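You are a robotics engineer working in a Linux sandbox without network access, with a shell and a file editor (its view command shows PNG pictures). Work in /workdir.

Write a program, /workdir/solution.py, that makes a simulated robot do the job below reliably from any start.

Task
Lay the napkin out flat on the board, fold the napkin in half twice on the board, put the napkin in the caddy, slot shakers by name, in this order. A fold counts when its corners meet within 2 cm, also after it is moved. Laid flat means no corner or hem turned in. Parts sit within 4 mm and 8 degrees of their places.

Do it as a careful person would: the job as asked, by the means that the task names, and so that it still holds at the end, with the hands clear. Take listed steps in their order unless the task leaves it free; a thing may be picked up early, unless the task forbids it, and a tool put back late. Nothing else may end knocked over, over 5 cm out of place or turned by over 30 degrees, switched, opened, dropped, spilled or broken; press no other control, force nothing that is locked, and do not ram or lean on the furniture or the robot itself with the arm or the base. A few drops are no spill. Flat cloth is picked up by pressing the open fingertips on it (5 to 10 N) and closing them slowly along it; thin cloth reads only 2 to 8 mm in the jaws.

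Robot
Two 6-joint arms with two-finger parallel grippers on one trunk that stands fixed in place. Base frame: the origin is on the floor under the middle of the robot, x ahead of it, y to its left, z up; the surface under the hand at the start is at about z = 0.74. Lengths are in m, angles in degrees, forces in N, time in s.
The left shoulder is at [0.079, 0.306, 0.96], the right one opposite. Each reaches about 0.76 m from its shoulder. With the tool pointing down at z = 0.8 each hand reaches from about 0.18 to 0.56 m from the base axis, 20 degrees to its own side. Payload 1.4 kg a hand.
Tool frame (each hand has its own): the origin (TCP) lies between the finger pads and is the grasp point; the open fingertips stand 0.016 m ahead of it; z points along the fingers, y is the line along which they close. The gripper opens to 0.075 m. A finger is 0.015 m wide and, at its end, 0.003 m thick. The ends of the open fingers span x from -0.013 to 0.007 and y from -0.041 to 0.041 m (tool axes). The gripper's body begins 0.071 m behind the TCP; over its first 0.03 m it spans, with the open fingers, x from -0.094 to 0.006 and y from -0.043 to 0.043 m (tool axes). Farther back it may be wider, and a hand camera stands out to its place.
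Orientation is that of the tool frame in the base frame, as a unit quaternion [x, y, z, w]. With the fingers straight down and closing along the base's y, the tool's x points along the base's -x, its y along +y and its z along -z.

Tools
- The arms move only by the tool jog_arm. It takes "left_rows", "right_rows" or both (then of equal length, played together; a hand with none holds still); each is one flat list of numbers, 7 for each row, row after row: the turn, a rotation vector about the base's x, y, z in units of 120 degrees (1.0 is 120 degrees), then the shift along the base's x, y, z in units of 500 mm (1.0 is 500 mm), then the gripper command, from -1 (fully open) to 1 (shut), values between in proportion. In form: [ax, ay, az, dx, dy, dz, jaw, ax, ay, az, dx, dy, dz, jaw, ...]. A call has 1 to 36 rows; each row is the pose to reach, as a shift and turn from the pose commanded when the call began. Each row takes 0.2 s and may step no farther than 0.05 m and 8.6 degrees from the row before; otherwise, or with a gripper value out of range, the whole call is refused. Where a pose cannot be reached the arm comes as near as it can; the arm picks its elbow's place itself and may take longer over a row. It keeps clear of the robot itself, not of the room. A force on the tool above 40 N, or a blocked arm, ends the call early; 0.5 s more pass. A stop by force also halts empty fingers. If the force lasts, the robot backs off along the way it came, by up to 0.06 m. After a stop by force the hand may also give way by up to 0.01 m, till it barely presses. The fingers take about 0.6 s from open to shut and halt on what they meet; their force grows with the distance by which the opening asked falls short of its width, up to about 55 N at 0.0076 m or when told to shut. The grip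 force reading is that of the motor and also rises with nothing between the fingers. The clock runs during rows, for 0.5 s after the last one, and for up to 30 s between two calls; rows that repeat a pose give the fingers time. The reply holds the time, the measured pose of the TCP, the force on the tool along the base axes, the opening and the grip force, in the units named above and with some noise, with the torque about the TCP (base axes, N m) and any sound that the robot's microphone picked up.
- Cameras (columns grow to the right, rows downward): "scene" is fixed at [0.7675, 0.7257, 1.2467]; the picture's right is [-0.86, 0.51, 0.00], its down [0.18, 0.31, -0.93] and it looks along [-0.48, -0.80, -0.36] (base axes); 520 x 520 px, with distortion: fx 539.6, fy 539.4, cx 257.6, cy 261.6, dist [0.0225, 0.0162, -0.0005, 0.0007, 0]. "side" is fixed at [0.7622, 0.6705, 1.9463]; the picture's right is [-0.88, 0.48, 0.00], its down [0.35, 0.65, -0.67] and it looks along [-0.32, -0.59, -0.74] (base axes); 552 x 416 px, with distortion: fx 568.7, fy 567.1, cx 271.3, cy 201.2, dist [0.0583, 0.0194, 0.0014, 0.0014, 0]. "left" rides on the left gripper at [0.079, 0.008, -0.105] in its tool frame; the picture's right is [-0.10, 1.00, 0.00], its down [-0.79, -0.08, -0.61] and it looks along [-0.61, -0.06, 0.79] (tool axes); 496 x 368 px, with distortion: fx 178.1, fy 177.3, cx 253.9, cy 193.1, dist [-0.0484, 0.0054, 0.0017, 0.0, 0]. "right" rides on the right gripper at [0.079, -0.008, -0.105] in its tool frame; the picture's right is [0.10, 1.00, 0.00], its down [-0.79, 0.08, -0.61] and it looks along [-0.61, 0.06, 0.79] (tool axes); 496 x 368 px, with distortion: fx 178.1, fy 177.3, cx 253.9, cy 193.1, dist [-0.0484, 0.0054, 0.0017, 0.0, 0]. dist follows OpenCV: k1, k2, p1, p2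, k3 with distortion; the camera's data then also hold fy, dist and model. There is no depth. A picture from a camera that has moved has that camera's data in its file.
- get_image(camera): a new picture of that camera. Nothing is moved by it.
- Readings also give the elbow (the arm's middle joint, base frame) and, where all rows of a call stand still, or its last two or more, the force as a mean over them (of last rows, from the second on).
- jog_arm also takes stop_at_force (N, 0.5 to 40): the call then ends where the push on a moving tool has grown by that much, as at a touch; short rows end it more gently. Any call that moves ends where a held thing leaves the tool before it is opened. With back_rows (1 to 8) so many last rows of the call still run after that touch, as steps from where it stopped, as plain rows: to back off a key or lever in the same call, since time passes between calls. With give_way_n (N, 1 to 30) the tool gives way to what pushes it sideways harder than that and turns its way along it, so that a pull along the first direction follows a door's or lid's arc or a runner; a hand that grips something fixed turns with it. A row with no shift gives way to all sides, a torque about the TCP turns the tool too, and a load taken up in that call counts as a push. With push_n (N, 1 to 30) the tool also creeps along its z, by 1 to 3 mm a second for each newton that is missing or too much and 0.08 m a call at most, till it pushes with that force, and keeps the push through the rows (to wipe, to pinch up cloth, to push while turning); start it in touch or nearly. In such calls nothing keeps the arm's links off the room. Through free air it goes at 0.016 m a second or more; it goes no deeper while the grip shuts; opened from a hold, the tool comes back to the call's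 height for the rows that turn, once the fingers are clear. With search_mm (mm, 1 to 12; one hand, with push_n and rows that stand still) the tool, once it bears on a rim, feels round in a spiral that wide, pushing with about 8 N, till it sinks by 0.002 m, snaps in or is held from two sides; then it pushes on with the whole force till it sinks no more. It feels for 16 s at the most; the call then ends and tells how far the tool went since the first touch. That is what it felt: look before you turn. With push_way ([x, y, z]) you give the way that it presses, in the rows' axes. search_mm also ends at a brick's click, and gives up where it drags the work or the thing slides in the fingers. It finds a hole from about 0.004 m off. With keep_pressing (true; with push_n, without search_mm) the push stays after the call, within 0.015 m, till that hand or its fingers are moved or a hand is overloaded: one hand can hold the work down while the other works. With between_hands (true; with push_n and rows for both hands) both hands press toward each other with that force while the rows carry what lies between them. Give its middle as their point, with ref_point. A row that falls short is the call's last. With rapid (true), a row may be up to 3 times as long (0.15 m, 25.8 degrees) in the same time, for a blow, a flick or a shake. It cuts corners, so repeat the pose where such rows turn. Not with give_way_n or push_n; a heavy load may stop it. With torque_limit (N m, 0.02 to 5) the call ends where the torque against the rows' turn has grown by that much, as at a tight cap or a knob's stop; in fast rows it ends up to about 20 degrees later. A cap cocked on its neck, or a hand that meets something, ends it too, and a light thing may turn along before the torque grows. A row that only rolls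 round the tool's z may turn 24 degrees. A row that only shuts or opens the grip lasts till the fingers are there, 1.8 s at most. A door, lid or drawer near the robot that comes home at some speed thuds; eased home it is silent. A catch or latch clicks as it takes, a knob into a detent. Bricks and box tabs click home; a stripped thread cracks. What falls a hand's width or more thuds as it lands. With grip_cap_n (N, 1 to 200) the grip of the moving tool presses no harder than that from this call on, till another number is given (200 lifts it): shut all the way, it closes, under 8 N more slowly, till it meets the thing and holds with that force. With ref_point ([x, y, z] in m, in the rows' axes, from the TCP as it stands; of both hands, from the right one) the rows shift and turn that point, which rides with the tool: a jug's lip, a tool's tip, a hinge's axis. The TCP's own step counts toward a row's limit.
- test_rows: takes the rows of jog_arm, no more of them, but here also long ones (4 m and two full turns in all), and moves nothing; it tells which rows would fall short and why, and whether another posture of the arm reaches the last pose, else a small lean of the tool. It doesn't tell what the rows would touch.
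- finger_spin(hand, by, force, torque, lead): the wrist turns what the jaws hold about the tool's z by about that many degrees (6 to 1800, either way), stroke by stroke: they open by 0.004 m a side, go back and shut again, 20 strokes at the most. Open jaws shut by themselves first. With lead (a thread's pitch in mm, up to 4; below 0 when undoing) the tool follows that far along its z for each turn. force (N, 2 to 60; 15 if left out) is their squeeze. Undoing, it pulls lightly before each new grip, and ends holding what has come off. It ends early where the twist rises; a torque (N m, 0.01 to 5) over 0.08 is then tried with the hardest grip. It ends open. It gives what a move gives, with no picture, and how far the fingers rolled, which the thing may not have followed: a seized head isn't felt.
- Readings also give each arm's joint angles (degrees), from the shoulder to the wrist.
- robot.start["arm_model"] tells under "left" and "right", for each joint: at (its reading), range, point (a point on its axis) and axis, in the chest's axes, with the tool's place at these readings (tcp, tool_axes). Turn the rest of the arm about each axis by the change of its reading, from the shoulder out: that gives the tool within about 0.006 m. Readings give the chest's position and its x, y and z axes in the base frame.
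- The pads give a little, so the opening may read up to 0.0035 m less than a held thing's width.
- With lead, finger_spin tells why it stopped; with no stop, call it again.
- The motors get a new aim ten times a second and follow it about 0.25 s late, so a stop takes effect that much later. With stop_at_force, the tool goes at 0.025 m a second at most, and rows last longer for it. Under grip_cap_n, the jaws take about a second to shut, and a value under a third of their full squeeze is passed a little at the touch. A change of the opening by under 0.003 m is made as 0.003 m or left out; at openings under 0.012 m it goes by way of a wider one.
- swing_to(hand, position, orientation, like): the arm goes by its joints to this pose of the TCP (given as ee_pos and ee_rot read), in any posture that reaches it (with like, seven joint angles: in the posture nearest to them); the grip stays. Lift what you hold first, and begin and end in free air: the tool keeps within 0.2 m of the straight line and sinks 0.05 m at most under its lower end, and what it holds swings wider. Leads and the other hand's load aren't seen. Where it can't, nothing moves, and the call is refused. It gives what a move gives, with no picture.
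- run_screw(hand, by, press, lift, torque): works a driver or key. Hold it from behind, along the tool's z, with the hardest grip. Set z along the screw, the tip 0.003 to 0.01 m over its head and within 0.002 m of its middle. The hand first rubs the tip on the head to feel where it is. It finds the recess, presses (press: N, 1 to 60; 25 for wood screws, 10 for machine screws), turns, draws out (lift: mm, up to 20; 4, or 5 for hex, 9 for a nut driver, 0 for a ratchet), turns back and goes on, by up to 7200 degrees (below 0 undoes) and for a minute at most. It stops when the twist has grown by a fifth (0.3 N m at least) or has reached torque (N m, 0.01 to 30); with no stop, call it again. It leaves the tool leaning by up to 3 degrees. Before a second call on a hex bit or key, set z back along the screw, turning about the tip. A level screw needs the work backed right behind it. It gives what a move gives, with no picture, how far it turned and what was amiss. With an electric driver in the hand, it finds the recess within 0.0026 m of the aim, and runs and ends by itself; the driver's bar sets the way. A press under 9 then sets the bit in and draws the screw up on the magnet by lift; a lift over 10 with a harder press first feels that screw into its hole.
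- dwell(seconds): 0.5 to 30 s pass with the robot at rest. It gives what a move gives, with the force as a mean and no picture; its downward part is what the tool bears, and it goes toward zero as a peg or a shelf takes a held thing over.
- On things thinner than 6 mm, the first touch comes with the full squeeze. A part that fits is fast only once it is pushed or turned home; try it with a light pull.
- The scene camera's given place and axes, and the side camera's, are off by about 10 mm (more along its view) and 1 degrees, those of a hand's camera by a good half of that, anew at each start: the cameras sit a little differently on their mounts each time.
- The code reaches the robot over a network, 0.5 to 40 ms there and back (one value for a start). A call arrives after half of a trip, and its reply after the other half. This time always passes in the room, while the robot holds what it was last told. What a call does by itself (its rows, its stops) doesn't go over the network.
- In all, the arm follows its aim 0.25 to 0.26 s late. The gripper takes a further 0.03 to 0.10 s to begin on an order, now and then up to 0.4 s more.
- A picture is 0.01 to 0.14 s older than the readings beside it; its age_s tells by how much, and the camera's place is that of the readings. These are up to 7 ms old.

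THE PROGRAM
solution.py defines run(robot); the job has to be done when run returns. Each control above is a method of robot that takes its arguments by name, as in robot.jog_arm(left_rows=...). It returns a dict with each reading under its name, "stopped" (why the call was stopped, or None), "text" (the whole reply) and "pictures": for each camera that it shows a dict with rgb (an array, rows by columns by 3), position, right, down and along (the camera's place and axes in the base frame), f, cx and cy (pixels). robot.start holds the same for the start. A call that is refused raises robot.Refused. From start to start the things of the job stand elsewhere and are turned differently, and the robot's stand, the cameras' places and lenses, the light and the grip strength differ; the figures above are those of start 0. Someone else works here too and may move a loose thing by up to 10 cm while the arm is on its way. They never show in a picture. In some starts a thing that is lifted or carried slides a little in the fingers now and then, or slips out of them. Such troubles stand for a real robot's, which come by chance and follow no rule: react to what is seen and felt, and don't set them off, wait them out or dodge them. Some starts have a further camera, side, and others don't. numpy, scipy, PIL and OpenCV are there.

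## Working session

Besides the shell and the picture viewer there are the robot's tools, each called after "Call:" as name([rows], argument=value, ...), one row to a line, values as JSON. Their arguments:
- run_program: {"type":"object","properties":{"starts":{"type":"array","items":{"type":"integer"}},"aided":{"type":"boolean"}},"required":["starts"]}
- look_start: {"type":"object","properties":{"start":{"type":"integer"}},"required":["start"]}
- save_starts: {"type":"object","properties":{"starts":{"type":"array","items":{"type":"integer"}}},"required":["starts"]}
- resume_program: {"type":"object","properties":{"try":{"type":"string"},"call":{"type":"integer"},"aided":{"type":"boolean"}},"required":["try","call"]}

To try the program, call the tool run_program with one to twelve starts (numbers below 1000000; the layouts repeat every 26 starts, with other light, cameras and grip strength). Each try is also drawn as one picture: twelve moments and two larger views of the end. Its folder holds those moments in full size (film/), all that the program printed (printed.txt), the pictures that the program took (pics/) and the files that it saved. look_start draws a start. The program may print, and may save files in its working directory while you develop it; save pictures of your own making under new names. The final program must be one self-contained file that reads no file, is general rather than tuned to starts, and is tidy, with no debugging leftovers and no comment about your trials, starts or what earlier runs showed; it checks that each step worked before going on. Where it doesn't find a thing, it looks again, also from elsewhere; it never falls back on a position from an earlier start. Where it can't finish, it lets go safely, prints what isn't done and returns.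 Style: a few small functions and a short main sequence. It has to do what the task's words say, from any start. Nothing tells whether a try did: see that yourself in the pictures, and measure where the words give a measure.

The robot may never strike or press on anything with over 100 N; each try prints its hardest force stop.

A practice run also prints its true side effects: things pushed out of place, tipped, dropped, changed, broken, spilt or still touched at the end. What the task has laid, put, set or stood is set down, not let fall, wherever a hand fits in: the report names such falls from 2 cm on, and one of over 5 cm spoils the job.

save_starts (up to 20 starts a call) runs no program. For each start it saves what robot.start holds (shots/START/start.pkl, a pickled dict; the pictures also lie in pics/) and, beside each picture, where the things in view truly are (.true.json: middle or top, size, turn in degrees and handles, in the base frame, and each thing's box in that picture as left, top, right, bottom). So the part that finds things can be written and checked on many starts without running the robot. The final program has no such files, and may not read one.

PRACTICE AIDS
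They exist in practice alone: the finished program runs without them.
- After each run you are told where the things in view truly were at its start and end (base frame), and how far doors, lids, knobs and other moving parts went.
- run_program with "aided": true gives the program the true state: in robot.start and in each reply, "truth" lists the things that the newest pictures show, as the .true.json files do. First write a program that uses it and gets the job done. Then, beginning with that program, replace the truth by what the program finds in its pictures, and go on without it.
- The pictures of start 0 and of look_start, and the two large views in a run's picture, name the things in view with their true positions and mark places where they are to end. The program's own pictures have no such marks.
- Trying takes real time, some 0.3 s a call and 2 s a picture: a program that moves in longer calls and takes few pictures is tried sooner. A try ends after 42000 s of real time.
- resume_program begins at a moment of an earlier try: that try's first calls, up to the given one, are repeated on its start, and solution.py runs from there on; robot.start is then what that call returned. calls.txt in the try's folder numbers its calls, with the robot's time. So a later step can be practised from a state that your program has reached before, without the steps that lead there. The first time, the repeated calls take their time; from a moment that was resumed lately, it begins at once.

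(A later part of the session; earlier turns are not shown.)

Call:
run_program(starts=[3198,3199,3200,3204,3205,3207,3208,3213,3214,3215,3217,3220], aided=true)

```text
start 3198: the program ran to its end; ended at 328 s after 250 calls; force stops 0; side effects: none; picture: runs/118_start3198/film.png
truly, at the start (base frame, m): napkin middle [0.439, -0.191, 0.775], its own corners [[0.584, -0.25, 0.775], [0.532, -0.057, 0.763], [0.321, -0.192, 0.763], [0.351, -0.325, 0.763]], 45% lying open; board top [0.41, -0.222, 0.762], turned -89.0 degrees; caddy top [0.353, -0.57, 0.746], turned -90.0 degrees; cheese shaker middle [0.553, 0.094, 0.778], turned 83.0 degrees; chili shaker middle [0.3, 0.094, 0.788], turned 155.0 degrees; basil shaker middle [0.451, 0.136, 0.788], turned 156.0 degrees; garlic shaker middle [0.352, 0.026, 0.788], turned -140.0 degrees; fennel shaker middle [0.382, 0.163, 0.788], turned 89.0 degrees; board middle [0.41, -0.222, 0.751], turned -89.0 degrees; shaker stand middle [0.356, 0.102, 0.753], turned -83.0 degrees; caddy middle [0.389, -0.57, 0.755], turned -90.0 degrees
truly, at the end (base frame, m): napkin middle [0.354, -0.573, 0.75], its own corners [[0.363, -0.467, 0.747], [0.364, -0.476, 0.752], [0.368, -0.463, 0.756], [0.366, -0.47, 0.747]], 27% lying open; board top [0.41, -0.222, 0.762], turned -89.0 degrees; caddy top [0.353, -0.57, 0.746], turned -90.0 degrees; cheese shaker middle [0.553, 0.094, 0.778], turned 83.0 degrees; chili shaker middle [0.3, 0.094, 0.788], turned 155.0 degrees; basil shaker middle [0.451, 0.136, 0.788], turned 156.0 degrees; garlic shaker middle [0.352, 0.026, 0.788], turned -140.0 degrees; fennel shaker middle [0.382, 0.163, 0.788], turned 89.0 degrees; caddy middle [0.389, -0.57, 0.755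], turned -90.0 degrees; board middle [0.41, -0.222, 0.751], turned -89.0 degrees

start 3199: the program ran to its end; ended at 360 s after 255 calls; force stops 0; side effects: none; picture: runs/118_start3199/film.png
truly, at the start (base frame, m): napkin middle [0.496, -0.012, 0.775], its own corners [[0.64, -0.062, 0.776], [0.584, 0.123, 0.763], [0.383, -0.027, 0.764], [0.418, -0.154, 0.763]], 43% lying open; board top [0.502, -0.015, 0.762], turned -91.0 degrees; caddy top [0.453, -0.37, 0.746], turned -90.0 degrees; cheese shaker middle [0.559, 0.274, 0.788], turned -91.0 degrees; chili shaker middle [0.401, 0.349, 0.788], turned -55.0 degrees; basil shaker middle [0.656, 0.322, 0.778], turned 171.0 degrees; garlic shaker middle [0.388, 0.241, 0.788], turned -71.0 degrees; fennel shaker middle [0.476, 0.354, 0.788], turned 112.0 degrees; board middle [0.502, -0.015, 0.751], turned -91.0 degrees; shaker stand middle [0.47, 0.316, 0.753], turned -91.0 degrees; caddy middle [0.489, -0.37, 0.755], turned -90.0 degrees
truly, at the end (base frame, m): napkin middle [0.446, 0.008, 0.765], its own corners [[0.329, -0.133, 0.763], [0.417, 0.146, 0.762], [0.402, 0.137, 0.773], [0.339, -0.121, 0.771]], 48% lying open; board top [0.502, -0.015, 0.762], turned -91.0 degrees; caddy top [0.453, -0.37, 0.746], turned -90.0 degrees; cheese shaker middle [0.559, 0.274, 0.788], turned -91.0 degrees; chili shaker middle [0.401, 0.349, 0.788], turned -55.0 degrees; basil shaker middle [0.656, 0.322, 0.778], turned 171.0 degrees; garlic shaker middle [0.395, 0.239, 0.788], turned -71.0 degrees; fennel shaker middle [0.476, 0.354, 0.788], turned 112.0 degrees; board middle [0.502, -0.015, 0.751], turned -91.0 degrees; shaker stand middle [0.47, 0.316, 0.753], turned -91.0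 degrees

start 3200: the program ran to its end; ended at 421 s after 309 calls; force stops 0; side effects: none; picture: runs/118_start3200/film.png
truly, at the start (base frame, m): napkin middle [0.481, 0.127, 0.775], its own corners [[0.637, 0.095, 0.763], [0.554, 0.27, 0.763], [0.365, 0.101, 0.765], [0.424, -0.023, 0.763]], 45% lying open; board top [0.515, 0.082, 0.762], turned -90.0 degrees; caddy top [0.453, -0.27, 0.746], turned -90.0 degrees; cheese shaker middle [0.625, 0.342, 0.788], turned 95.0 degrees; chili shaker middle [0.319, 0.401, 0.778], turned -155.0 degrees; basil shaker middle [0.598, 0.429, 0.788], turned 10.0 degrees; garlic shaker middle [0.419, 0.372, 0.788], turned -5.0 degrees; fennel shaker middle [0.486, 0.45, 0.788], turned 114.0 degrees; board middle [0.515, 0.082, 0.751], turned -90.0 degrees; caddy middle [0.489, -0.27, 0.755], turned -90.0 degrees; shaker stand middle [0.518, 0.405, 0.753], turned -88.0 degrees
truly, at the end (base frame, m): napkin middle [0.446, -0.267, 0.752], its own corners [[0.498, -0.203, 0.761], [0.456, -0.162, 0.747], [0.458, -0.163, 0.762], [0.528, -0.22, 0.77]], 24% lying open; board top [0.515, 0.082, 0.762], turned -90.0 degrees; caddy top [0.453, -0.27, 0.746], turned -90.0 degrees; cheese shaker middle [0.625, 0.342, 0.788], turned 95.0 degrees; chili shaker middle [0.319, 0.401, 0.778], turned -155.0 degrees; basil shaker middle [0.598, 0.429, 0.788], turned 10.0 degrees; garlic shaker middle [0.419, 0.372, 0.788], turned -5.0 degrees; fennel shaker middle [0.486, 0.45, 0.788], turned 114.0 degrees; caddy middle [0.489, -0.27, 0.755], turned -90.0 degrees; shaker stand middle [0.518, 0.405, 0.753], turned -88.0 degrees; board middle [0.515, 0.082, 0.751], turned -90.0 degrees

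start 3204: the program ran to its end; ended at 351 s after 259 calls; force stops 0; side effects: none; picture: runs/118_start3204/film.png
truly, at the start (base frame, m): napkin middle [0.531, -0.107, 0.776], its own corners [[0.679, -0.158, 0.776], [0.619, 0.028, 0.763], [0.41, -0.119, 0.763], [0.446, -0.243, 0.763]], 44% lying open; board top [0.514, -0.116, 0.762], turned -89.0 degrees; caddy top [0.453, -0.47, 0.746], turned -90.0 degrees; cheese shaker middle [0.52, 0.219, 0.788], turned 86.0 degrees; chili shaker middle [0.365, 0.276, 0.788], turned -92.0 degrees; basil shaker middle [0.622, 0.268, 0.778], turned 176.0 degrees; garlic shaker middle [0.371, 0.168, 0.788], turned 78.0 degrees; fennel shaker middle [0.433, 0.243, 0.788], turned -12.0 degrees; board middle [0.514, -0.116, 0.751], turned -89.0 degrees; shaker stand middle [0.459, 0.234, 0.753], turned -92.0 degrees
truly, at the end (base frame, m): napkin middle [0.457, -0.484, 0.75], its own corners [[0.492, -0.383, 0.747], [0.508, -0.408, 0.75], [0.506, -0.377, 0.747], [0.49, -0.388, 0.748]], 27% lying open; board top [0.514, -0.116, 0.762], turned -89.0 degrees; caddy top [0.453, -0.47, 0.746], turned -90.0 degrees; cheese shaker middle [0.52, 0.219, 0.788], turned 86.0 degrees; chili shaker middle [0.365, 0.276, 0.788], turned -92.0 degrees; basil shaker middle [0.622, 0.268, 0.778], turned 176.0 degrees; garlic shaker middle [0.371, 0.168, 0.788], turned 78.0 degrees; fennel shaker middle [0.433, 0.243, 0.788], turned -12.0 degrees; caddy middle [0.489, -0.47, 0.755], turned -90.0 degrees; board middle [0.514, -0.116, 0.751], turned -89.0 degrees; shaker stand middle [0.459, 0.234, 0.753], turned -92.0 degrees

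start 3205: the program ran to its end; ended at 295 s after 232 calls; force stops 0; side effects: none; picture: runs/118_start3205/film.png
truly, at the start (base frame, m): napkin middle [0.411, 0.031, 0.775], its own corners [[0.547, -0.047, 0.777], [0.526, 0.146, 0.763], [0.293, 0.042, 0.763], [0.308, -0.086, 0.763]], 43% lying open; board top [0.409, -0.005, 0.762], turned -90.0 degrees; caddy top [0.353, -0.37, 0.746], turned -90.0 degrees; cheese shaker middle [0.482, 0.283, 0.788], turned 172.0 degrees; chili shaker middle [0.281, 0.364, 0.788], turned -1.0 degrees; basil shaker middle [0.501, 0.37, 0.788], turned 93.0 degrees; garlic shaker middle [0.351, 0.264, 0.788], turned 51.0 degrees; fennel shaker middle [0.422, 0.32, 0.788], turned 15.0 degrees; board middle [0.409, -0.005, 0.751], turned -90.0 degrees; shaker stand middle [0.411, 0.341, 0.753], turned -86.0 degrees; caddy middle [0.389, -0.37, 0.755], turned -90.0 degrees
truly, at the end (base frame, m): napkin middle [0.354, -0.378, 0.751], its own corners [[0.376, -0.278, 0.747], [0.384, -0.321, 0.762], [0.378, -0.277, 0.761], [0.374, -0.282, 0.748]], 28% lying open; board top [0.409, -0.005, 0.762], turned -90.0 degrees; caddy top [0.353, -0.37, 0.746], turned -90.0 degrees; cheese shaker middle [0.482, 0.283, 0.788], turned 172.0 degrees; chili shaker middle [0.281, 0.364, 0.788], turned -1.0 degrees; basil shaker middle [0.501, 0.37, 0.788], turned 93.0 degrees; garlic shaker middle [0.351, 0.264, 0.788], turned 51.0 degrees; fennel shaker middle [0.422, 0.32, 0.788], turned 15.0 degrees; caddy middle [0.389, -0.37, 0.755], turned -90.0 degrees; shaker stand middle [0.411, 0.341, 0.753], turned -86.0 degrees; board middle [0.409, -0.005, 0.751], turned -90.0 degrees

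start 3207: the program ran to its end; ended at 468 s after 356 calls; force stops 0; side effects: none; picture: runs/118_start3207/film.png
truly, at the start (base frame, m): napkin middle [0.436, 0.174, 0.776], its own corners [[0.573, 0.097, 0.774], [0.563, 0.211, 0.793], [0.315, 0.196, 0.763], [0.329, 0.057, 0.763]], 40% lying open; board top [0.441, 0.137, 0.762], turned -90.0 degrees; caddy top [0.403, -0.22, 0.746], turned -90.0 degrees; cheese shaker middle [0.464, 0.389, 0.788], turned -164.0 degrees; chili shaker middle [0.338, 0.529, 0.788], turned 32.0 degrees; basil shaker middle [0.505, 0.513, 0.788], turned -115.0 degrees; garlic shaker middle [0.311, 0.392, 0.788], turned -165.0 degrees; fennel shaker middle [0.425, 0.504, 0.788], turned -175.0 degrees; board middle [0.441, 0.137, 0.751], turned -90.0 degrees; shaker stand middle [0.405, 0.459, 0.753], turned -91.0 degrees; caddy middle [0.439, -0.22, 0.755], turned -90.0 degrees
truly, at the end (base frame, m): napkin middle [0.391, -0.213, 0.75], its own corners [[0.434, -0.127, 0.756], [0.416, -0.117, 0.747], [0.414, -0.114, 0.747], [0.429, -0.118, 0.765]], 26% lying open; board top [0.441, 0.137, 0.762], turned -90.0 degrees; caddy top [0.402, -0.22, 0.746], turned -90.0 degrees; cheese shaker middle [0.464, 0.389, 0.788], turned -164.0 degrees; chili shaker middle [0.338, 0.529, 0.788], turned 32.0 degrees; basil shaker middle [0.505, 0.513, 0.788], turned -115.0 degrees; garlic shaker middle [0.311, 0.392, 0.788], turned -165.0 degrees; fennel shaker middle [0.425, 0.504, 0.788], turned -175.0 degrees; caddy middle [0.439, -0.22, 0.755], turned -90.0 degrees; shaker stand middle [0.405, 0.459, 0.753], turned -91.0 degrees; board middle [0.441, 0.137, 0.751], turned -90.0 degrees

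start 3208: the program ran to its end; ended at 804 s after 536 calls; force stops 0; side effects: none; picture: runs/118_start3208/film.png
truly, at the start (base frame, m): napkin middle [0.387, -0.065, 0.776], its own corners [[0.534, -0.124, 0.776], [0.495, 0.063, 0.763], [0.272, -0.071, 0.763], [0.297, -0.197, 0.763]], 45% lying open; board top [0.408, -0.11, 0.762], turned -89.0 degrees; caddy top [0.353, -0.47, 0.746], turned -90.0 degrees; cheese shaker middle [0.465, 0.176, 0.788], turned 16.0 degrees; chili shaker middle [0.299, 0.269, 0.788], turned 133.0 degrees; basil shaker middle [0.559, 0.253, 0.778], turned -124.0 degrees; garlic shaker middle [0.305, 0.195, 0.788], turned 95.0 degrees; fennel shaker middle [0.428, 0.243, 0.788], turned 31.0 degrees; board middle [0.408, -0.11, 0.751], turned -89.0 degrees; shaker stand middle [0.357, 0.221, 0.753], turned -87.0 degrees; caddy middle [0.389, -0.47, 0.755], turned -90.0 degrees
truly, at the end (base frame, m): napkin middle [0.513, -0.138, 0.762], its own corners [[0.382, -0.01, 0.763], [0.675, -0.128, 0.741], [0.676, -0.126, 0.741], [0.392, -0.018, 0.764]], 49% lying open; board top [0.409, -0.11, 0.762], turned -89.0 degrees; caddy top [0.353, -0.47, 0.746], turned -90.0 degrees; cheese shaker middle [0.465, 0.176, 0.788], turned 16.0 degrees; chili shaker middle [0.299, 0.269, 0.788], turned 133.0 degrees; basil shaker middle [0.559, 0.253, 0.778], turned -124.0 degrees; garlic shaker middle [0.305, 0.195, 0.788], turned 95.0 degrees; fennel shaker middle [0.428, 0.243, 0.788], turned 31.0 degrees; board middle [0.409, -0.11, 0.751], turned -89.0 degrees; caddy middle [0.389, -0.47, 0.755], turned -90.0 degrees; shaker stand middle [0.357, 0.221, 0.753], turned -87.0 degrees

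start 3213: the program ran to its end; ended at 341 s after 249 calls; force stops 0; side effects: none; picture: runs/118_start3213/film.png
truly, at the start (base frame, m): napkin middle [0.487, -0.009, 0.775], its own corners [[0.624, -0.089, 0.776], [0.603, 0.104, 0.763], [0.373, 0.0, 0.763], [0.378, -0.126, 0.763]], 45% lying open; board top [0.495, -0.007, 0.762], turned -91.0 degrees; caddy top [0.453, -0.37, 0.746], turned -90.0 degrees; cheese shaker middle [0.62, 0.263, 0.788], turned 12.0 degrees; chili shaker middle [0.318, 0.313, 0.758], turned 96.0 degrees; basil shaker middle [0.629, 0.352, 0.788], turned 157.0 degrees; garlic shaker middle [0.513, 0.264, 0.788], turned 108.0 degrees; fennel shaker middle [0.512, 0.371, 0.788], turned 135.0 degrees; board middle [0.495, -0.007, 0.751], turned -91.0 degrees; shaker stand middle [0.517, 0.322, 0.753], turned -81.0 degrees
truly, at the end (base frame, m): napkin middle [0.456, 0.009, 0.765], its own corners [[0.327, -0.121, 0.763], [0.442, 0.16, 0.763], [0.434, 0.164, 0.794], [0.328, -0.106, 0.763]], 51% lying open; board top [0.495, -0.007, 0.762], turned -91.0 degrees; caddy top [0.453, -0.37, 0.746], turned -90.0 degrees; cheese shaker middle [0.62, 0.263, 0.788], turned 12.0 degrees; chili shaker middle [0.318, 0.313, 0.758], turned 96.0 degrees; basil shaker middle [0.629, 0.352, 0.788], turned 157.0 degrees; garlic shaker middle [0.513, 0.264, 0.788], turned 108.0 degrees; fennel shaker middle [0.512, 0.371, 0.788], turned 135.0 degrees; board middle [0.495, -0.007, 0.751], turned -91.0 degrees; shaker stand middle [0.517, 0.322, 0.753], turned -81.0 degrees; caddy middle [0.489, -0.37, 0.755], turned -90.0 degrees

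start 3214: the program ran to its end; ended at 277 s after 213 calls; force stops 0; side effects: none; picture: runs/118_start3214/film.png
truly, at the start (base frame, m): napkin middle [0.395, 0.026, 0.775], its own corners [[0.545, -0.013, 0.775], [0.471, 0.169, 0.763], [0.28, 0.01, 0.763], [0.331, -0.125, 0.763]], 46% lying open; board top [0.407, -0.004, 0.762], turned -92.0 degrees; caddy top [0.353, -0.37, 0.746], turned -90.0 degrees; cheese shaker middle [0.444, 0.279, 0.788], turned 1.0 degrees; chili shaker middle [0.323, 0.376, 0.788], turned 67.0 degrees; basil shaker middle [0.459, 0.35, 0.788], turned -90.0 degrees; garlic shaker middle [0.25, 0.266, 0.788], turned -14.0 degrees; fennel shaker middle [0.37, 0.304, 0.788], turned 20.0 degrees; shaker stand middle [0.384, 0.31, 0.753], turned -90.0 degrees; board middle [0.407, -0.004, 0.751], turned -92.0 degrees; caddy middle [0.389, -0.37, 0.755], turned -90.0 degrees
truly, at the end (base frame, m): napkin middle [0.348, -0.374, 0.75], its own corners [[0.366, -0.27, 0.747], [0.381, -0.305, 0.757], [0.356, -0.263, 0.757], [0.369, -0.277, 0.749]], 27% lying open; board top [0.407, -0.004, 0.762], turned -92.0 degrees; caddy top [0.353, -0.37, 0.746], turned -90.0 degrees; cheese shaker middle [0.444, 0.279, 0.788], turned 1.0 degrees; chili shaker middle [0.323, 0.376, 0.788], turned 67.0 degrees; basil shaker middle [0.459, 0.35, 0.788], turned -90.0 degrees; garlic shaker middle [0.25, 0.266, 0.788], turned -14.0 degrees; fennel shaker middle [0.37, 0.304, 0.788], turned 20.0 degrees; caddy middle [0.389, -0.37, 0.755], turned -90.0 degrees; shaker stand middle [0.384, 0.31, 0.753], turned -90.0 degrees; board middle [0.407, -0.004, 0.751], turned -92.0 degrees

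start 3215: the program ran to its end; ended at 350 s after 252 calls; force stops 0; side effects: none; picture: runs/118_start3215/film.png
truly, at the start (base frame, m): napkin middle [0.535, -0.057, 0.775], its own corners [[0.676, -0.115, 0.777], [0.628, 0.074, 0.763], [0.414, -0.063, 0.763], [0.448, -0.191, 0.763]], 43% lying open; board top [0.508, -0.101, 0.762], turned -91.0 degrees; caddy top [0.453, -0.47, 0.746], turned -90.0 degrees; cheese shaker middle [0.651, 0.165, 0.778], turned -108.0 degrees; chili shaker middle [0.357, 0.271, 0.788], turned -17.0 degrees; basil shaker middle [0.537, 0.251, 0.788], turned 0.0 degrees; garlic shaker middle [0.43, 0.186, 0.788], turned 0.0 degrees; fennel shaker middle [0.477, 0.258, 0.788], turned -136.0 degrees; board middle [0.508, -0.101, 0.751], turned -91.0 degrees; shaker stand middle [0.477, 0.228, 0.753], turned -90.0 degrees; caddy middle [0.489, -0.47, 0.755], turned -90.0 degrees
truly, at the end (base frame, m): napkin middle [0.446, -0.469, 0.75], its own corners [[0.484, -0.371, 0.747], [0.462, -0.37, 0.754], [0.462, -0.356, 0.754], [0.485, -0.38, 0.748]], 28% lying open; board top [0.508, -0.101, 0.762], turned -91.0 degrees; caddy top [0.453, -0.47, 0.746], turned -90.0 degrees; cheese shaker middle [0.651, 0.165, 0.778], turned -108.0 degrees; chili shaker middle [0.357, 0.271, 0.788], turned -17.0 degrees; basil shaker middle [0.537, 0.251, 0.788], turned 0.0 degrees; garlic shaker middle [0.43, 0.186, 0.788], turned 0.0 degrees; fennel shaker middle [0.477, 0.258, 0.788], turned -136.0 degrees; caddy middle [0.489, -0.47, 0.755], turned -90.0 degrees; board middle [0.508, -0.101, 0.751], turned -91.0 degrees; shaker stand middle [0.477, 0.228, 0.753], turned -90.0 degrees

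start 3217: the program ran to its end; ended at 382 s after 286 calls; force stops 0; side effects: none; picture: runs/118_start3217/film.png
truly, at the start (base frame, m): napkin middle [0.456, 0.025, 0.775], its own corners [[0.607, 0.0, 0.776], [0.532, 0.173, 0.763], [0.348, -0.003, 0.763], [0.396, -0.126, 0.763]], 46% lying open; board top [0.459, 0.045, 0.762], turned -90.0 degrees; caddy top [0.403, -0.32, 0.746], turned -90.0 degrees; cheese shaker middle [0.514, 0.318, 0.788], turned 32.0 degrees; chili shaker middle [0.306, 0.413, 0.788], turned -118.0 degrees; basil shaker middle [0.612, 0.428, 0.778], turned -118.0 degrees; garlic shaker middle [0.324, 0.344, 0.788], turned -110.0 degrees; fennel shaker middle [0.406, 0.372, 0.788], turned 66.0 degrees; board middle [0.459, 0.045, 0.751], turned -90.0 degrees; shaker stand middle [0.423, 0.379, 0.753], turned -82.0 degrees; caddy middle [0.439, -0.32, 0.755], turned -90.0 degrees
truly, at the end (base frame, m): napkin middle [0.384, -0.318, 0.751], its own corners [[0.395, -0.197, 0.747], [0.409, -0.251, 0.754], [0.383, -0.215, 0.754], [0.391, -0.205, 0.748]], 26% lying open; board top [0.459, 0.045, 0.762], turned -90.0 degrees; caddy top [0.403, -0.32, 0.746], turned -90.0 degrees; cheese shaker middle [0.514, 0.318, 0.788], turned 32.0 degrees; chili shaker middle [0.306, 0.413, 0.788], turned -118.0 degrees; basil shaker middle [0.612, 0.428, 0.778], turned -118.0 degrees; garlic shaker middle [0.324, 0.344, 0.788], turned -110.0 degrees; fennel shaker middle [0.406, 0.372, 0.788], turned 66.0 degrees; caddy middle [0.439, -0.32, 0.755], turned -90.0 degrees; shaker stand middle [0.423, 0.379, 0.753], turned -82.0 degrees; board middle [0.459, 0.045, 0.751], turned -90.0 degrees

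start 3220: the program ran to its end; ended at 340 s after 258 calls; force stops 0; side effects: none; picture: runs/118_start3220/film.png
truly, at the start (base frame, m): napkin middle [0.46, -0.122, 0.775], its own corners [[0.611, -0.167, 0.776], [0.546, 0.018, 0.763], [0.326, -0.133, 0.763], [0.382, -0.263, 0.763]], 44% lying open; board top [0.457, -0.111, 0.762], turned -88.0 degrees; caddy top [0.403, -0.47, 0.746], turned -90.0 degrees; cheese shaker middle [0.534, 0.148, 0.788], turned -69.0 degrees; chili shaker middle [0.409, 0.229, 0.788], turned -87.0 degrees; basil shaker middle [0.555, 0.253, 0.788], turned 16.0 degrees; garlic shaker middle [0.277, 0.186, 0.778], turned 125.0 degrees; fennel shaker middle [0.472, 0.225, 0.788], turned -28.0 degrees; board middle [0.457, -0.111, 0.751], turned -88.0 degrees; shaker stand middle [0.446, 0.201, 0.753], turned -89.0 degrees; caddy middle [0.439, -0.47, 0.755], turned -90.0 degrees
truly, at the end (base frame, m): napkin middle [0.41, -0.477, 0.75], its own corners [[0.43, -0.365, 0.747], [0.465, -0.412, 0.755], [0.466, -0.388, 0.754], [0.426, -0.374, 0.75]], 28% lying open; board top [0.457, -0.111, 0.762], turned -88.0 degrees; caddy top [0.403, -0.47, 0.746], turned -90.0 degrees; cheese shaker middle [0.534, 0.148, 0.788], turned -69.0 degrees; chili shaker middle [0.409, 0.229, 0.788], turned -87.0 degrees; basil shaker middle [0.555, 0.253, 0.788], turned 16.0 degrees; garlic shaker middle [0.277, 0.186, 0.778], turned 125.0 degrees; fennel shaker middle [0.472, 0.225, 0.788], turned -28.0 degrees; caddy middle [0.439, -0.47, 0.755], turned -90.0 degrees; board middle [0.457, -0.111, 0.751], turned -88.0 degrees; shaker stand middle [0.446, 0.201, 0.753], turned -89.0 degrees
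```

Call:
run_program(starts=[3149,3150,3158,3159,3160,3173,3184,3203,3206,3209,3219,3221], aided=true)

```text
start 3149: the program ran to its end; ended at 569 s after 415 calls; force stops 0; side effects: none; picture: runs/119_start3149/film.png
truly, at the start (base frame, m): napkin middle [0.457, -0.03, 0.777], its own corners [[0.617, -0.031, 0.776], [0.494, 0.124, 0.763], [0.33, -0.081, 0.767], [0.425, -0.174, 0.763]], 41% lying open; board top [0.463, -0.058, 0.762], turned -92.0 degrees; caddy top [0.403, -0.42, 0.746], turned -90.0 degrees; cheese shaker middle [0.551, 0.263, 0.788], turned -9.0 degrees; chili shaker middle [0.356, 0.306, 0.788], turned -79.0 degrees; basil shaker middle [0.509, 0.315, 0.788], turned 32.0 degrees; garlic shaker middle [0.33, 0.196, 0.788], turned 52.0 degrees; fennel shaker middle [0.422, 0.328, 0.788], turned -25.0 degrees; board middle [0.463, -0.058, 0.751], turned -92.0 degrees; shaker stand middle [0.432, 0.282, 0.753], turned -79.0 degrees; caddy middle [0.439, -0.42, 0.755], turned -90.0 degrees
truly, at the end (base frame, m): napkin middle [0.39, -0.423, 0.751], its own corners [[0.397, -0.318, 0.747], [0.392, -0.344, 0.754], [0.427, -0.353, 0.766], [0.392, -0.32, 0.748]], 24% lying open; board top [0.463, -0.059, 0.762], turned -92.0 degrees; caddy top [0.403, -0.42, 0.746], turned -90.0 degrees; cheese shaker middle [0.551, 0.263, 0.788], turned -9.0 degrees; chili shaker middle [0.356, 0.306, 0.788], turned -79.0 degrees; basil shaker middle [0.509, 0.315, 0.788], turned 32.0 degrees; garlic shaker middle [0.327, 0.2, 0.788], turned 54.0 degrees; fennel shaker middle [0.422, 0.328, 0.788], turned -25.0 degrees; caddy middle [0.439, -0.42, 0.755], turned -90.0 degrees; shaker stand middle [0.433, 0.283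, 0.753], turned -79.0 degrees; board middle [0.463, -0.059, 0.751], turned -92.0 degrees

start 3150: the program ran to its end; ended at 370 s after 291 calls; force stops 0; side effects: none; picture: runs/119_start3150/film.png
truly, at the start (base frame, m): napkin middle [0.365, -0.224, 0.775], its own corners [[0.517, -0.252, 0.773], [0.435, -0.076, 0.763], [0.254, -0.25, 0.763], [0.312, -0.376, 0.763]], 46% lying open; board top [0.344, -0.21, 0.762], turned -91.0 degrees; caddy top [0.303, -0.57, 0.746], turned -90.0 degrees; cheese shaker middle [0.442, 0.068, 0.788], turned 44.0 degrees; chili shaker middle [0.285, 0.179, 0.788], turned 83.0 degrees; basil shaker middle [0.425, 0.147, 0.788], turned -63.0 degrees; garlic shaker middle [0.279, 0.035, 0.788], turned -126.0 degrees; fennel shaker middle [0.365, 0.092, 0.788], turned -17.0 degrees; board middle [0.344, -0.21, 0.751], turned -91.0 degrees; shaker stand middle [0.334, 0.11, 0.753], turned -90.0 degrees; caddy middle [0.339, -0.57, 0.755], turned -90.0 degrees
truly, at the end (base frame, m): napkin middle [0.299, -0.573, 0.751], its own corners [[0.319, -0.478, 0.747], [0.303, -0.469, 0.753], [0.312, -0.464, 0.752], [0.321, -0.481, 0.748]], 28% lying open; board top [0.344, -0.21, 0.762], turned -91.0 degrees; caddy top [0.303, -0.57, 0.746], turned -90.0 degrees; cheese shaker middle [0.442, 0.068, 0.788], turned 44.0 degrees; chili shaker middle [0.285, 0.179, 0.788], turned 83.0 degrees; basil shaker middle [0.425, 0.147, 0.788], turned -63.0 degrees; garlic shaker middle [0.279, 0.035, 0.788], turned -126.0 degrees; fennel shaker middle [0.365, 0.092, 0.788], turned -17.0 degrees; caddy middle [0.339, -0.57, 0.755], turned -90.0 degrees; board middle [0.344, -0.21, 0.751], turned -91.0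 degrees

start 3158: the program ran to its end; ended at 344 s after 257 calls; force stops 0; side effects: none; picture: runs/119_start3158/film.png
truly, at the start (base frame, m): napkin middle [0.54, -0.223, 0.775], its own corners [[0.684, -0.269, 0.776], [0.621, -0.086, 0.763], [0.422, -0.236, 0.763], [0.463, -0.364, 0.763]], 44% lying open; board top [0.509, -0.205, 0.762], turned -90.0 degrees; caddy top [0.453, -0.57, 0.746], turned -90.0 degrees; cheese shaker middle [0.634, 0.085, 0.788], turned 60.0 degrees; chili shaker middle [0.331, 0.137, 0.778], turned -65.0 degrees; basil shaker middle [0.643, 0.159, 0.788], turned -4.0 degrees; garlic shaker middle [0.459, 0.07, 0.788], turned 27.0 degrees; fennel shaker middle [0.48, 0.173, 0.788], turned 136.0 degrees; board middle [0.509, -0.205, 0.751], turned -90.0 degrees; shaker stand middle [0.537, 0.142, 0.753], turned -86.0 degrees
truly, at the end (base frame, m): napkin middle [0.471, -0.583, 0.75], its own corners [[0.504, -0.474, 0.747], [0.509, -0.495, 0.756], [0.512, -0.489, 0.756], [0.505, -0.479, 0.748]], 26% lying open; board top [0.509, -0.205, 0.762], turned -90.0 degrees; caddy top [0.453, -0.57, 0.746], turned -90.0 degrees; cheese shaker middle [0.634, 0.085, 0.788], turned 60.0 degrees; chili shaker middle [0.331, 0.137, 0.778], turned -65.0 degrees; basil shaker middle [0.643, 0.159, 0.788], turned -4.0 degrees; garlic shaker middle [0.459, 0.07, 0.788], turned 27.0 degrees; fennel shaker middle [0.48, 0.173, 0.788], turned 136.0 degrees; caddy middle [0.489, -0.57, 0.755], turned -90.0 degrees; board middle [0.509, -0.205, 0.751], turned -90.0 degrees

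start 3159: the program ran to its end; ended at 307 s after 235 calls; force stops 0; side effects: none; picture: runs/119_start3159/film.png
truly, at the start (base frame, m): napkin middle [0.485, -0.249, 0.775], its own corners [[0.631, -0.287, 0.775], [0.559, -0.107, 0.763], [0.364, -0.266, 0.763], [0.414, -0.396, 0.763]], 45% lying open; board top [0.44, -0.26, 0.762], turned -90.0 degrees; caddy top [0.403, -0.62, 0.746], turned -90.0 degrees; cheese shaker middle [0.613, 0.032, 0.778], turned -3.0 degrees; chili shaker middle [0.294, 0.038, 0.788], turned -175.0 degrees; basil shaker middle [0.501, 0.108, 0.788], turned -110.0 degrees; garlic shaker middle [0.396, 0.016, 0.788], turned -109.0 degrees; fennel shaker middle [0.419, 0.124, 0.788], turned -2.0 degrees; board middle [0.44, -0.26, 0.751], turned -90.0 degrees; shaker stand middle [0.421, 0.095, 0.753], turned -81.0 degrees; caddy middle [0.439, -0.62, 0.755], turned -90.0 degrees
truly, at the end (base frame, m): napkin middle [0.409, -0.24, 0.765], its own corners [[0.342, -0.413, 0.763], [0.346, -0.122, 0.763], [0.381, -0.104, 0.764], [0.338, -0.391, 0.764]], 49% lying open; board top [0.44, -0.26, 0.762], turned -90.0 degrees; caddy top [0.403, -0.62, 0.746], turned -90.0 degrees; cheese shaker middle [0.613, 0.032, 0.778], turned -3.0 degrees; chili shaker middle [0.294, 0.038, 0.788], turned -175.0 degrees; basil shaker middle [0.501, 0.108, 0.788], turned -110.0 degrees; garlic shaker middle [0.396, 0.016, 0.788], turned -109.0 degrees; fennel shaker middle [0.419, 0.124, 0.788], turned -2.0 degrees; board middle [0.44, -0.26, 0.751], turned -90.0 degrees; shaker stand middle [0.421, 0.095, 0.753], turned -81.0 degrees

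start 3160: the program ran to its end; ended at 652 s after 503 calls; force stops 0; side effects: none; picture: runs/119_start3160/film.png
truly, at the start (base frame, m): napkin middle [0.396, 0.222, 0.775], its own corners [[0.543, 0.162, 0.776], [0.494, 0.35, 0.763], [0.271, 0.222, 0.763], [0.297, 0.1, 0.763]], 44% lying open; board top [0.402, 0.197, 0.762], turned -89.0 degrees; caddy top [0.353, -0.17, 0.746], turned -90.0 degrees; cheese shaker middle [0.458, 0.458, 0.788], turned -66.0 degrees; chili shaker middle [0.266, 0.518, 0.788], turned 17.0 degrees; basil shaker middle [0.473, 0.543, 0.788], turned -91.0 degrees; garlic shaker middle [0.326, 0.467, 0.788], turned -91.0 degrees; fennel shaker middle [0.408, 0.574, 0.788], turned -41.0 degrees; board middle [0.402, 0.197, 0.751], turned -89.0 degrees; caddy middle [0.389, -0.17, 0.755], turned -90.0 degrees; shaker stand middle [0.397, 0.505, 0.753], turned -91.0 degrees
truly, at the end (base frame, m): napkin middle [0.411, 0.16, 0.767], its own corners [[0.576, 0.014, 0.763], [0.541, 0.334, 0.763], [0.269, 0.235, 0.763], [0.284, 0.043, 0.764]], 83% lying open; board top [0.402, 0.197, 0.762], turned -89.0 degrees; caddy top [0.353, -0.17, 0.746], turned -90.0 degrees; cheese shaker middle [0.458, 0.458, 0.788], turned -66.0 degrees; chili shaker middle [0.266, 0.518, 0.788], turned 17.0 degrees; basil shaker middle [0.473, 0.543, 0.788], turned -91.0 degrees; garlic shaker middle [0.326, 0.467, 0.788], turned -91.0 degrees; fennel shaker middle [0.408, 0.574, 0.788], turned -41.0 degrees; board middle [0.402, 0.197, 0.751], turned -89.0 degrees; shaker stand middle [0.397, 0.505, 0.753], turned -91.0 degrees; caddy middle [0.389, -0.17, 0.755], turned -90.0 degrees

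start 3173: the program ran to its end; ended at 356 s after 290 calls; force stops 0; side effects: none; picture: runs/119_start3173/film.png
truly, at the start (base frame, m): napkin middle [0.496, -0.012, 0.775], its own corners [[0.64, -0.062, 0.776], [0.584, 0.123, 0.763], [0.383, -0.027, 0.764], [0.418, -0.154, 0.763]], 43% lying open; board top [0.502, -0.015, 0.762], turned -91.0 degrees; caddy top [0.453, -0.37, 0.746], turned -90.0 degrees; cheese shaker middle [0.559, 0.274, 0.788], turned -91.0 degrees; chili shaker middle [0.401, 0.349, 0.788], turned -55.0 degrees; basil shaker middle [0.656, 0.322, 0.778], turned 171.0 degrees; garlic shaker middle [0.388, 0.241, 0.788], turned -71.0 degrees; fennel shaker middle [0.476, 0.354, 0.788], turned 112.0 degrees; board middle [0.502, -0.015, 0.751], turned -91.0 degrees; shaker stand middle [0.47, 0.316, 0.753], turned -91.0 degrees; caddy middle [0.489, -0.37, 0.755], turned -90.0 degrees
truly, at the end (base frame, m): napkin middle [0.435, -0.366, 0.772], its own corners [[0.5, -0.411, 0.747], [0.45, -0.358, 0.747], [0.352, -0.341, 0.747], [0.386, -0.481, 0.754]], 23% lying open; board top [0.502, -0.015, 0.762], turned -91.0 degrees; caddy top [0.453, -0.37, 0.746], turned -90.0 degrees; cheese shaker middle [0.624, -0.273, 0.784], turned -142.0 degrees; chili shaker middle [0.624, -0.32, 0.784], turned -179.0 degrees; basil shaker middle [0.625, -0.37, 0.784], turned 47.0 degrees; garlic shaker middle [0.625, -0.418, 0.784], turned 178.0 degrees; fennel shaker middle [0.624, -0.468, 0.784], turned 0.0 degrees; caddy middle [0.489, -0.37, 0.755], turned -90.0 degrees; shaker stand middle [0.47, 0.316, 0.753], turned -91.0 degrees; board middle [0.502, -0.015, 0.751], turned -91.0 degrees

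start 3184: the program ran to its end; ended at 402 s after 327 calls; force stops 0; side effects: none; picture: runs/119_start3184/film.png
truly, at the start (base frame, m): napkin middle [0.54, -0.223, 0.775], its own corners [[0.684, -0.269, 0.776], [0.621, -0.086, 0.763], [0.422, -0.236, 0.763], [0.463, -0.364, 0.763]], 44% lying open; board top [0.509, -0.205, 0.762], turned -90.0 degrees; caddy top [0.453, -0.57, 0.746], turned -90.0 degrees; cheese shaker middle [0.634, 0.085, 0.788], turned 60.0 degrees; chili shaker middle [0.331, 0.137, 0.778], turned -65.0 degrees; basil shaker middle [0.643, 0.159, 0.788], turned -4.0 degrees; garlic shaker middle [0.459, 0.07, 0.788], turned 27.0 degrees; fennel shaker middle [0.48, 0.173, 0.788], turned 136.0 degrees; board middle [0.509, -0.205, 0.751], turned -90.0 degrees; shaker stand middle [0.537, 0.142, 0.753], turned -86.0 degrees
truly, at the end (base frame, m): napkin middle [0.434, -0.573, 0.771], its own corners [[0.498, -0.624, 0.747], [0.44, -0.553, 0.747], [0.386, -0.538, 0.748], [0.387, -0.667, 0.747]], 22% lying open; board top [0.509, -0.205, 0.762], turned -90.0 degrees; caddy top [0.453, -0.57, 0.746], turned -90.0 degrees; cheese shaker middle [0.625, -0.473, 0.784], turned -38.0 degrees; chili shaker middle [0.625, -0.522, 0.784], turned -145.0 degrees; basil shaker middle [0.625, -0.571, 0.784], turned -159.0 degrees; garlic shaker middle [0.625, -0.619, 0.784], turned -75.0 degrees; fennel shaker middle [0.624, -0.667, 0.784], turned 31.0 degrees; caddy middle [0.489, -0.57, 0.755], turned -90.0 degrees; board middle [0.509, -0.205, 0.751], turned -90.0 degrees

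start 3203: the program ran to its end; ended at 376 s after 281 calls; force stops 0; side effects: none; picture: runs/119_start3203/film.png
truly, at the start (base frame, m): napkin middle [0.366, 0.384, 0.776], its own corners [[0.508, 0.328, 0.775], [0.465, 0.517, 0.763], [0.239, 0.374, 0.763], [0.28, 0.25, 0.763]], 43% lying open; board top [0.359, 0.344, 0.762], turned -87.0 degrees; caddy top [0.303, -0.02, 0.746], turned -90.0 degrees; cheese shaker middle [0.437, 0.629, 0.788], turned -135.0 degrees; chili shaker middle [0.246, 0.72, 0.788], turned -86.0 degrees; basil shaker middle [0.443, 0.71, 0.788], turned 69.0 degrees; garlic shaker middle [0.234, 0.647, 0.788], turned -176.0 degrees; fennel shaker middle [0.312, 0.719, 0.788], turned 149.0 degrees; caddy middle [0.339, -0.02, 0.755], turned -90.0 degrees; shaker stand middle [0.344, 0.686, 0.753], turned -86.0 degrees; board middle [0.359, 0.344, 0.751], turned -87.0 degrees
truly, at the end (base frame, m): napkin middle [0.304, -0.026, 0.75], its own corners [[0.321, 0.078, 0.751], [0.296, 0.075, 0.749], [0.289, 0.072, 0.748], [0.332, 0.071, 0.756]], 27% lying open; board top [0.359, 0.344, 0.762], turned -87.0 degrees; caddy top [0.303, -0.02, 0.746], turned -90.0 degrees; cheese shaker middle [0.437, 0.629, 0.788], turned -135.0 degrees; chili shaker middle [0.246, 0.72, 0.788], turned -86.0 degrees; basil shaker middle [0.443, 0.71, 0.788], turned 69.0 degrees; garlic shaker middle [0.234, 0.647, 0.788], turned -176.0 degrees; fennel shaker middle [0.312, 0.719, 0.788], turned 149.0 degrees; caddy middle [0.339, -0.02, 0.755], turned -90.0 degrees; board middle [0.359, 0.344, 0.751], turned -87.0 degrees; shaker stand middle [0.344, 0.686, 0.753], turned -86.0 degrees

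start 3206: the program ran to its end; ended at 414 s after 320 calls; force stops 0; side effects: none; picture: runs/119_start3206/film.png
truly, at the start (base frame, m): napkin middle [0.447, -0.028, 0.775], its own corners [[0.593, -0.087, 0.776], [0.548, 0.101, 0.763], [0.334, -0.035, 0.763], [0.356, -0.16, 0.763]], 45% lying open; board top [0.465, -0.06, 0.762], turned -87.0 degrees; caddy top [0.403, -0.42, 0.746], turned -90.0 degrees; cheese shaker middle [0.589, 0.207, 0.788], turned 50.0 degrees; chili shaker middle [0.282, 0.279, 0.778], turned 42.0 degrees; basil shaker middle [0.579, 0.306, 0.788], turned -159.0 degrees; garlic shaker middle [0.465, 0.229, 0.788], turned -45.0 degrees; fennel shaker middle [0.491, 0.299, 0.788], turned 81.0 degrees; board middle [0.465, -0.06, 0.751], turned -87.0 degrees; shaker stand middle [0.485, 0.278, 0.753], turned -92.0 degrees
truly, at the end (base frame, m): napkin middle [0.397, -0.429, 0.75], its own corners [[0.407, -0.32, 0.747], [0.436, -0.34, 0.749], [0.413, -0.317, 0.751], [0.402, -0.328, 0.749]], 27% lying open; board top [0.465, -0.06, 0.762], turned -87.0 degrees; caddy top [0.403, -0.42, 0.746], turned -90.0 degrees; cheese shaker middle [0.589, 0.207, 0.788], turned 50.0 degrees; chili shaker middle [0.282, 0.279, 0.778], turned 42.0 degrees; basil shaker middle [0.579, 0.306, 0.788], turned -159.0 degrees; garlic shaker middle [0.465, 0.229, 0.788], turned -45.0 degrees; fennel shaker middle [0.491, 0.299, 0.788], turned 81.0 degrees; caddy middle [0.439, -0.42, 0.755], turned -90.0 degrees; shaker stand middle [0.485, 0.278, 0.753], turned -92.0 degrees; board middle [0.465, -0.06, 0.751], turned -87.0 degrees

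start 3209: the program ran to its end; ended at 778 s after 531 calls; force stops 0; side effects: none; picture: runs/119_start3209/film.png
truly, at the start (base frame, m): napkin middle [0.53, -0.154, 0.775], its own corners [[0.679, -0.209, 0.777], [0.632, -0.024, 0.763], [0.412, -0.16, 0.763], [0.441, -0.285, 0.763]], 44% lying open; board top [0.504, -0.099, 0.762], turned -93.0 degrees; caddy top [0.453, -0.47, 0.746], turned -90.0 degrees; cheese shaker middle [0.649, 0.16, 0.778], turned -107.0 degrees; chili shaker middle [0.396, 0.264, 0.788], turned -92.0 degrees; basil shaker middle [0.621, 0.279, 0.778], turned 14.0 degrees; garlic shaker middle [0.418, 0.155, 0.788], turned 117.0 degrees; fennel shaker middle [0.547, 0.232, 0.788], turned -118.0 degrees; board middle [0.504, -0.099, 0.751], turned -93.0 degrees; shaker stand middle [0.462, 0.216, 0.753], turned -88.0 degrees
truly, at the end (base frame, m): napkin middle [0.476, -0.066, 0.768], its own corners [[0.567, -0.188, 0.764], [0.654, 0.048, 0.763], [0.342, 0.063, 0.763], [0.341, -0.225, 0.763]], 79% lying open; board top [0.504, -0.099, 0.762], turned -93.0 degrees; caddy top [0.453, -0.47, 0.746], turned -90.0 degrees; cheese shaker middle [0.649, 0.16, 0.778], turned -107.0 degrees; chili shaker middle [0.396, 0.264, 0.788], turned -92.0 degrees; basil shaker middle [0.621, 0.279, 0.778], turned 14.0 degrees; garlic shaker middle [0.418, 0.155, 0.788], turned 117.0 degrees; fennel shaker middle [0.547, 0.232, 0.788], turned -118.0 degrees; board middle [0.504, -0.099, 0.751], turned -93.0 degrees; shaker stand middle [0.462, 0.216, 0.753], turned -88.0 degrees; caddy middle [0.489, -0.47, 0.755], turned -90.0 degrees

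start 3219: the program ran to its end; ended at 401 s after 306 calls; force stops 0; side effects: none; picture: runs/119_start3219/film.png
truly, at the start (base frame, m): napkin middle [0.37, -0.09, 0.775], its own corners [[0.522, -0.132, 0.777], [0.461, 0.049, 0.763], [0.251, -0.111, 0.763], [0.291, -0.229, 0.763]], 44% lying open; board top [0.357, -0.068, 0.762], turned -90.0 degrees; caddy top [0.303, -0.42, 0.746], turned -90.0 degrees; cheese shaker middle [0.412, 0.206, 0.788], turned -91.0 degrees; chili shaker middle [0.228, 0.289, 0.788], turned -91.0 degrees; basil shaker middle [0.507, 0.315, 0.778], turned 72.0 degrees; garlic shaker middle [0.207, 0.219, 0.788], turned 54.0 degrees; fennel shaker middle [0.351, 0.276, 0.788], turned -165.0 degrees; board middle [0.357, -0.068, 0.751], turned -90.0 degrees; shaker stand middle [0.322, 0.247, 0.753], turned -91.0 degrees; caddy middle [0.339, -0.42, 0.755], turned -90.0 degrees
truly, at the end (base frame, m): napkin middle [0.302, -0.422, 0.75], its own corners [[0.328, -0.316, 0.747], [0.318, -0.325, 0.759], [0.318, -0.323, 0.758], [0.324, -0.326, 0.748]], 26% lying open; board top [0.357, -0.068, 0.762], turned -90.0 degrees; caddy top [0.303, -0.42, 0.746], turned -90.0 degrees; cheese shaker middle [0.412, 0.206, 0.788], turned -91.0 degrees; chili shaker middle [0.228, 0.289, 0.788], turned -91.0 degrees; basil shaker middle [0.507, 0.315, 0.778], turned 72.0 degrees; garlic shaker middle [0.207, 0.219, 0.788], turned 54.0 degrees; fennel shaker middle [0.351, 0.276, 0.788], turned -165.0 degrees; caddy middle [0.339, -0.42, 0.755], turned -90.0 degrees; shaker stand middle [0.322, 0.247, 0.753], turned -91.0 degrees; board middle [0.357, -0.068, 0.751], turned -90.0 degrees

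start 3221: the program ran to its end; ended at 397 s after 302 calls; force stops 0; side effects: none; picture: runs/119_start3221/film.png
truly, at the start (base frame, m): napkin middle [0.338, -0.255, 0.775], its own corners [[0.468, -0.34, 0.776], [0.452, -0.145, 0.763], [0.223, -0.241, 0.763], [0.226, -0.37, 0.763]], 43% lying open; board top [0.346, -0.262, 0.762], turned -90.0 degrees; caddy top [0.303, -0.62, 0.746], turned -90.0 degrees; cheese shaker middle [0.412, 0.017, 0.788], turned 111.0 degrees; chili shaker middle [0.247, 0.064, 0.788], turned -58.0 degrees; basil shaker middle [0.423, 0.079, 0.788], turned -49.0 degrees; garlic shaker middle [0.302, 0.03, 0.788], turned -96.0 degrees; fennel shaker middle [0.365, 0.114, 0.788], turned 113.0 degrees; board middle [0.346, -0.262, 0.751], turned -90.0 degrees; shaker stand middle [0.376, 0.062, 0.753], turned -96.0 degrees; caddy middle [0.339, -0.62, 0.755], turned -90.0 degrees
truly, at the end (base frame, m): napkin middle [0.308, -0.629, 0.75], its own corners [[0.342, -0.525, 0.747], [0.335, -0.53, 0.748], [0.327, -0.526, 0.747], [0.347, -0.537, 0.752]], 26% lying open; board top [0.346, -0.262, 0.762], turned -90.0 degrees; caddy top [0.303, -0.62, 0.746], turned -90.0 degrees; cheese shaker middle [0.412, 0.017, 0.788], turned 111.0 degrees; chili shaker middle [0.247, 0.064, 0.788], turned -58.0 degrees; basil shaker middle [0.423, 0.079, 0.788], turned -49.0 degrees; garlic shaker middle [0.302, 0.03, 0.788], turned -96.0 degrees; fennel shaker middle [0.365, 0.114, 0.788], turned 113.0 degrees; caddy middle [0.339, -0.62, 0.755], turned -90.0 degrees; board middle [0.346, -0.262, 0.751], turned -90.0 degrees
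```

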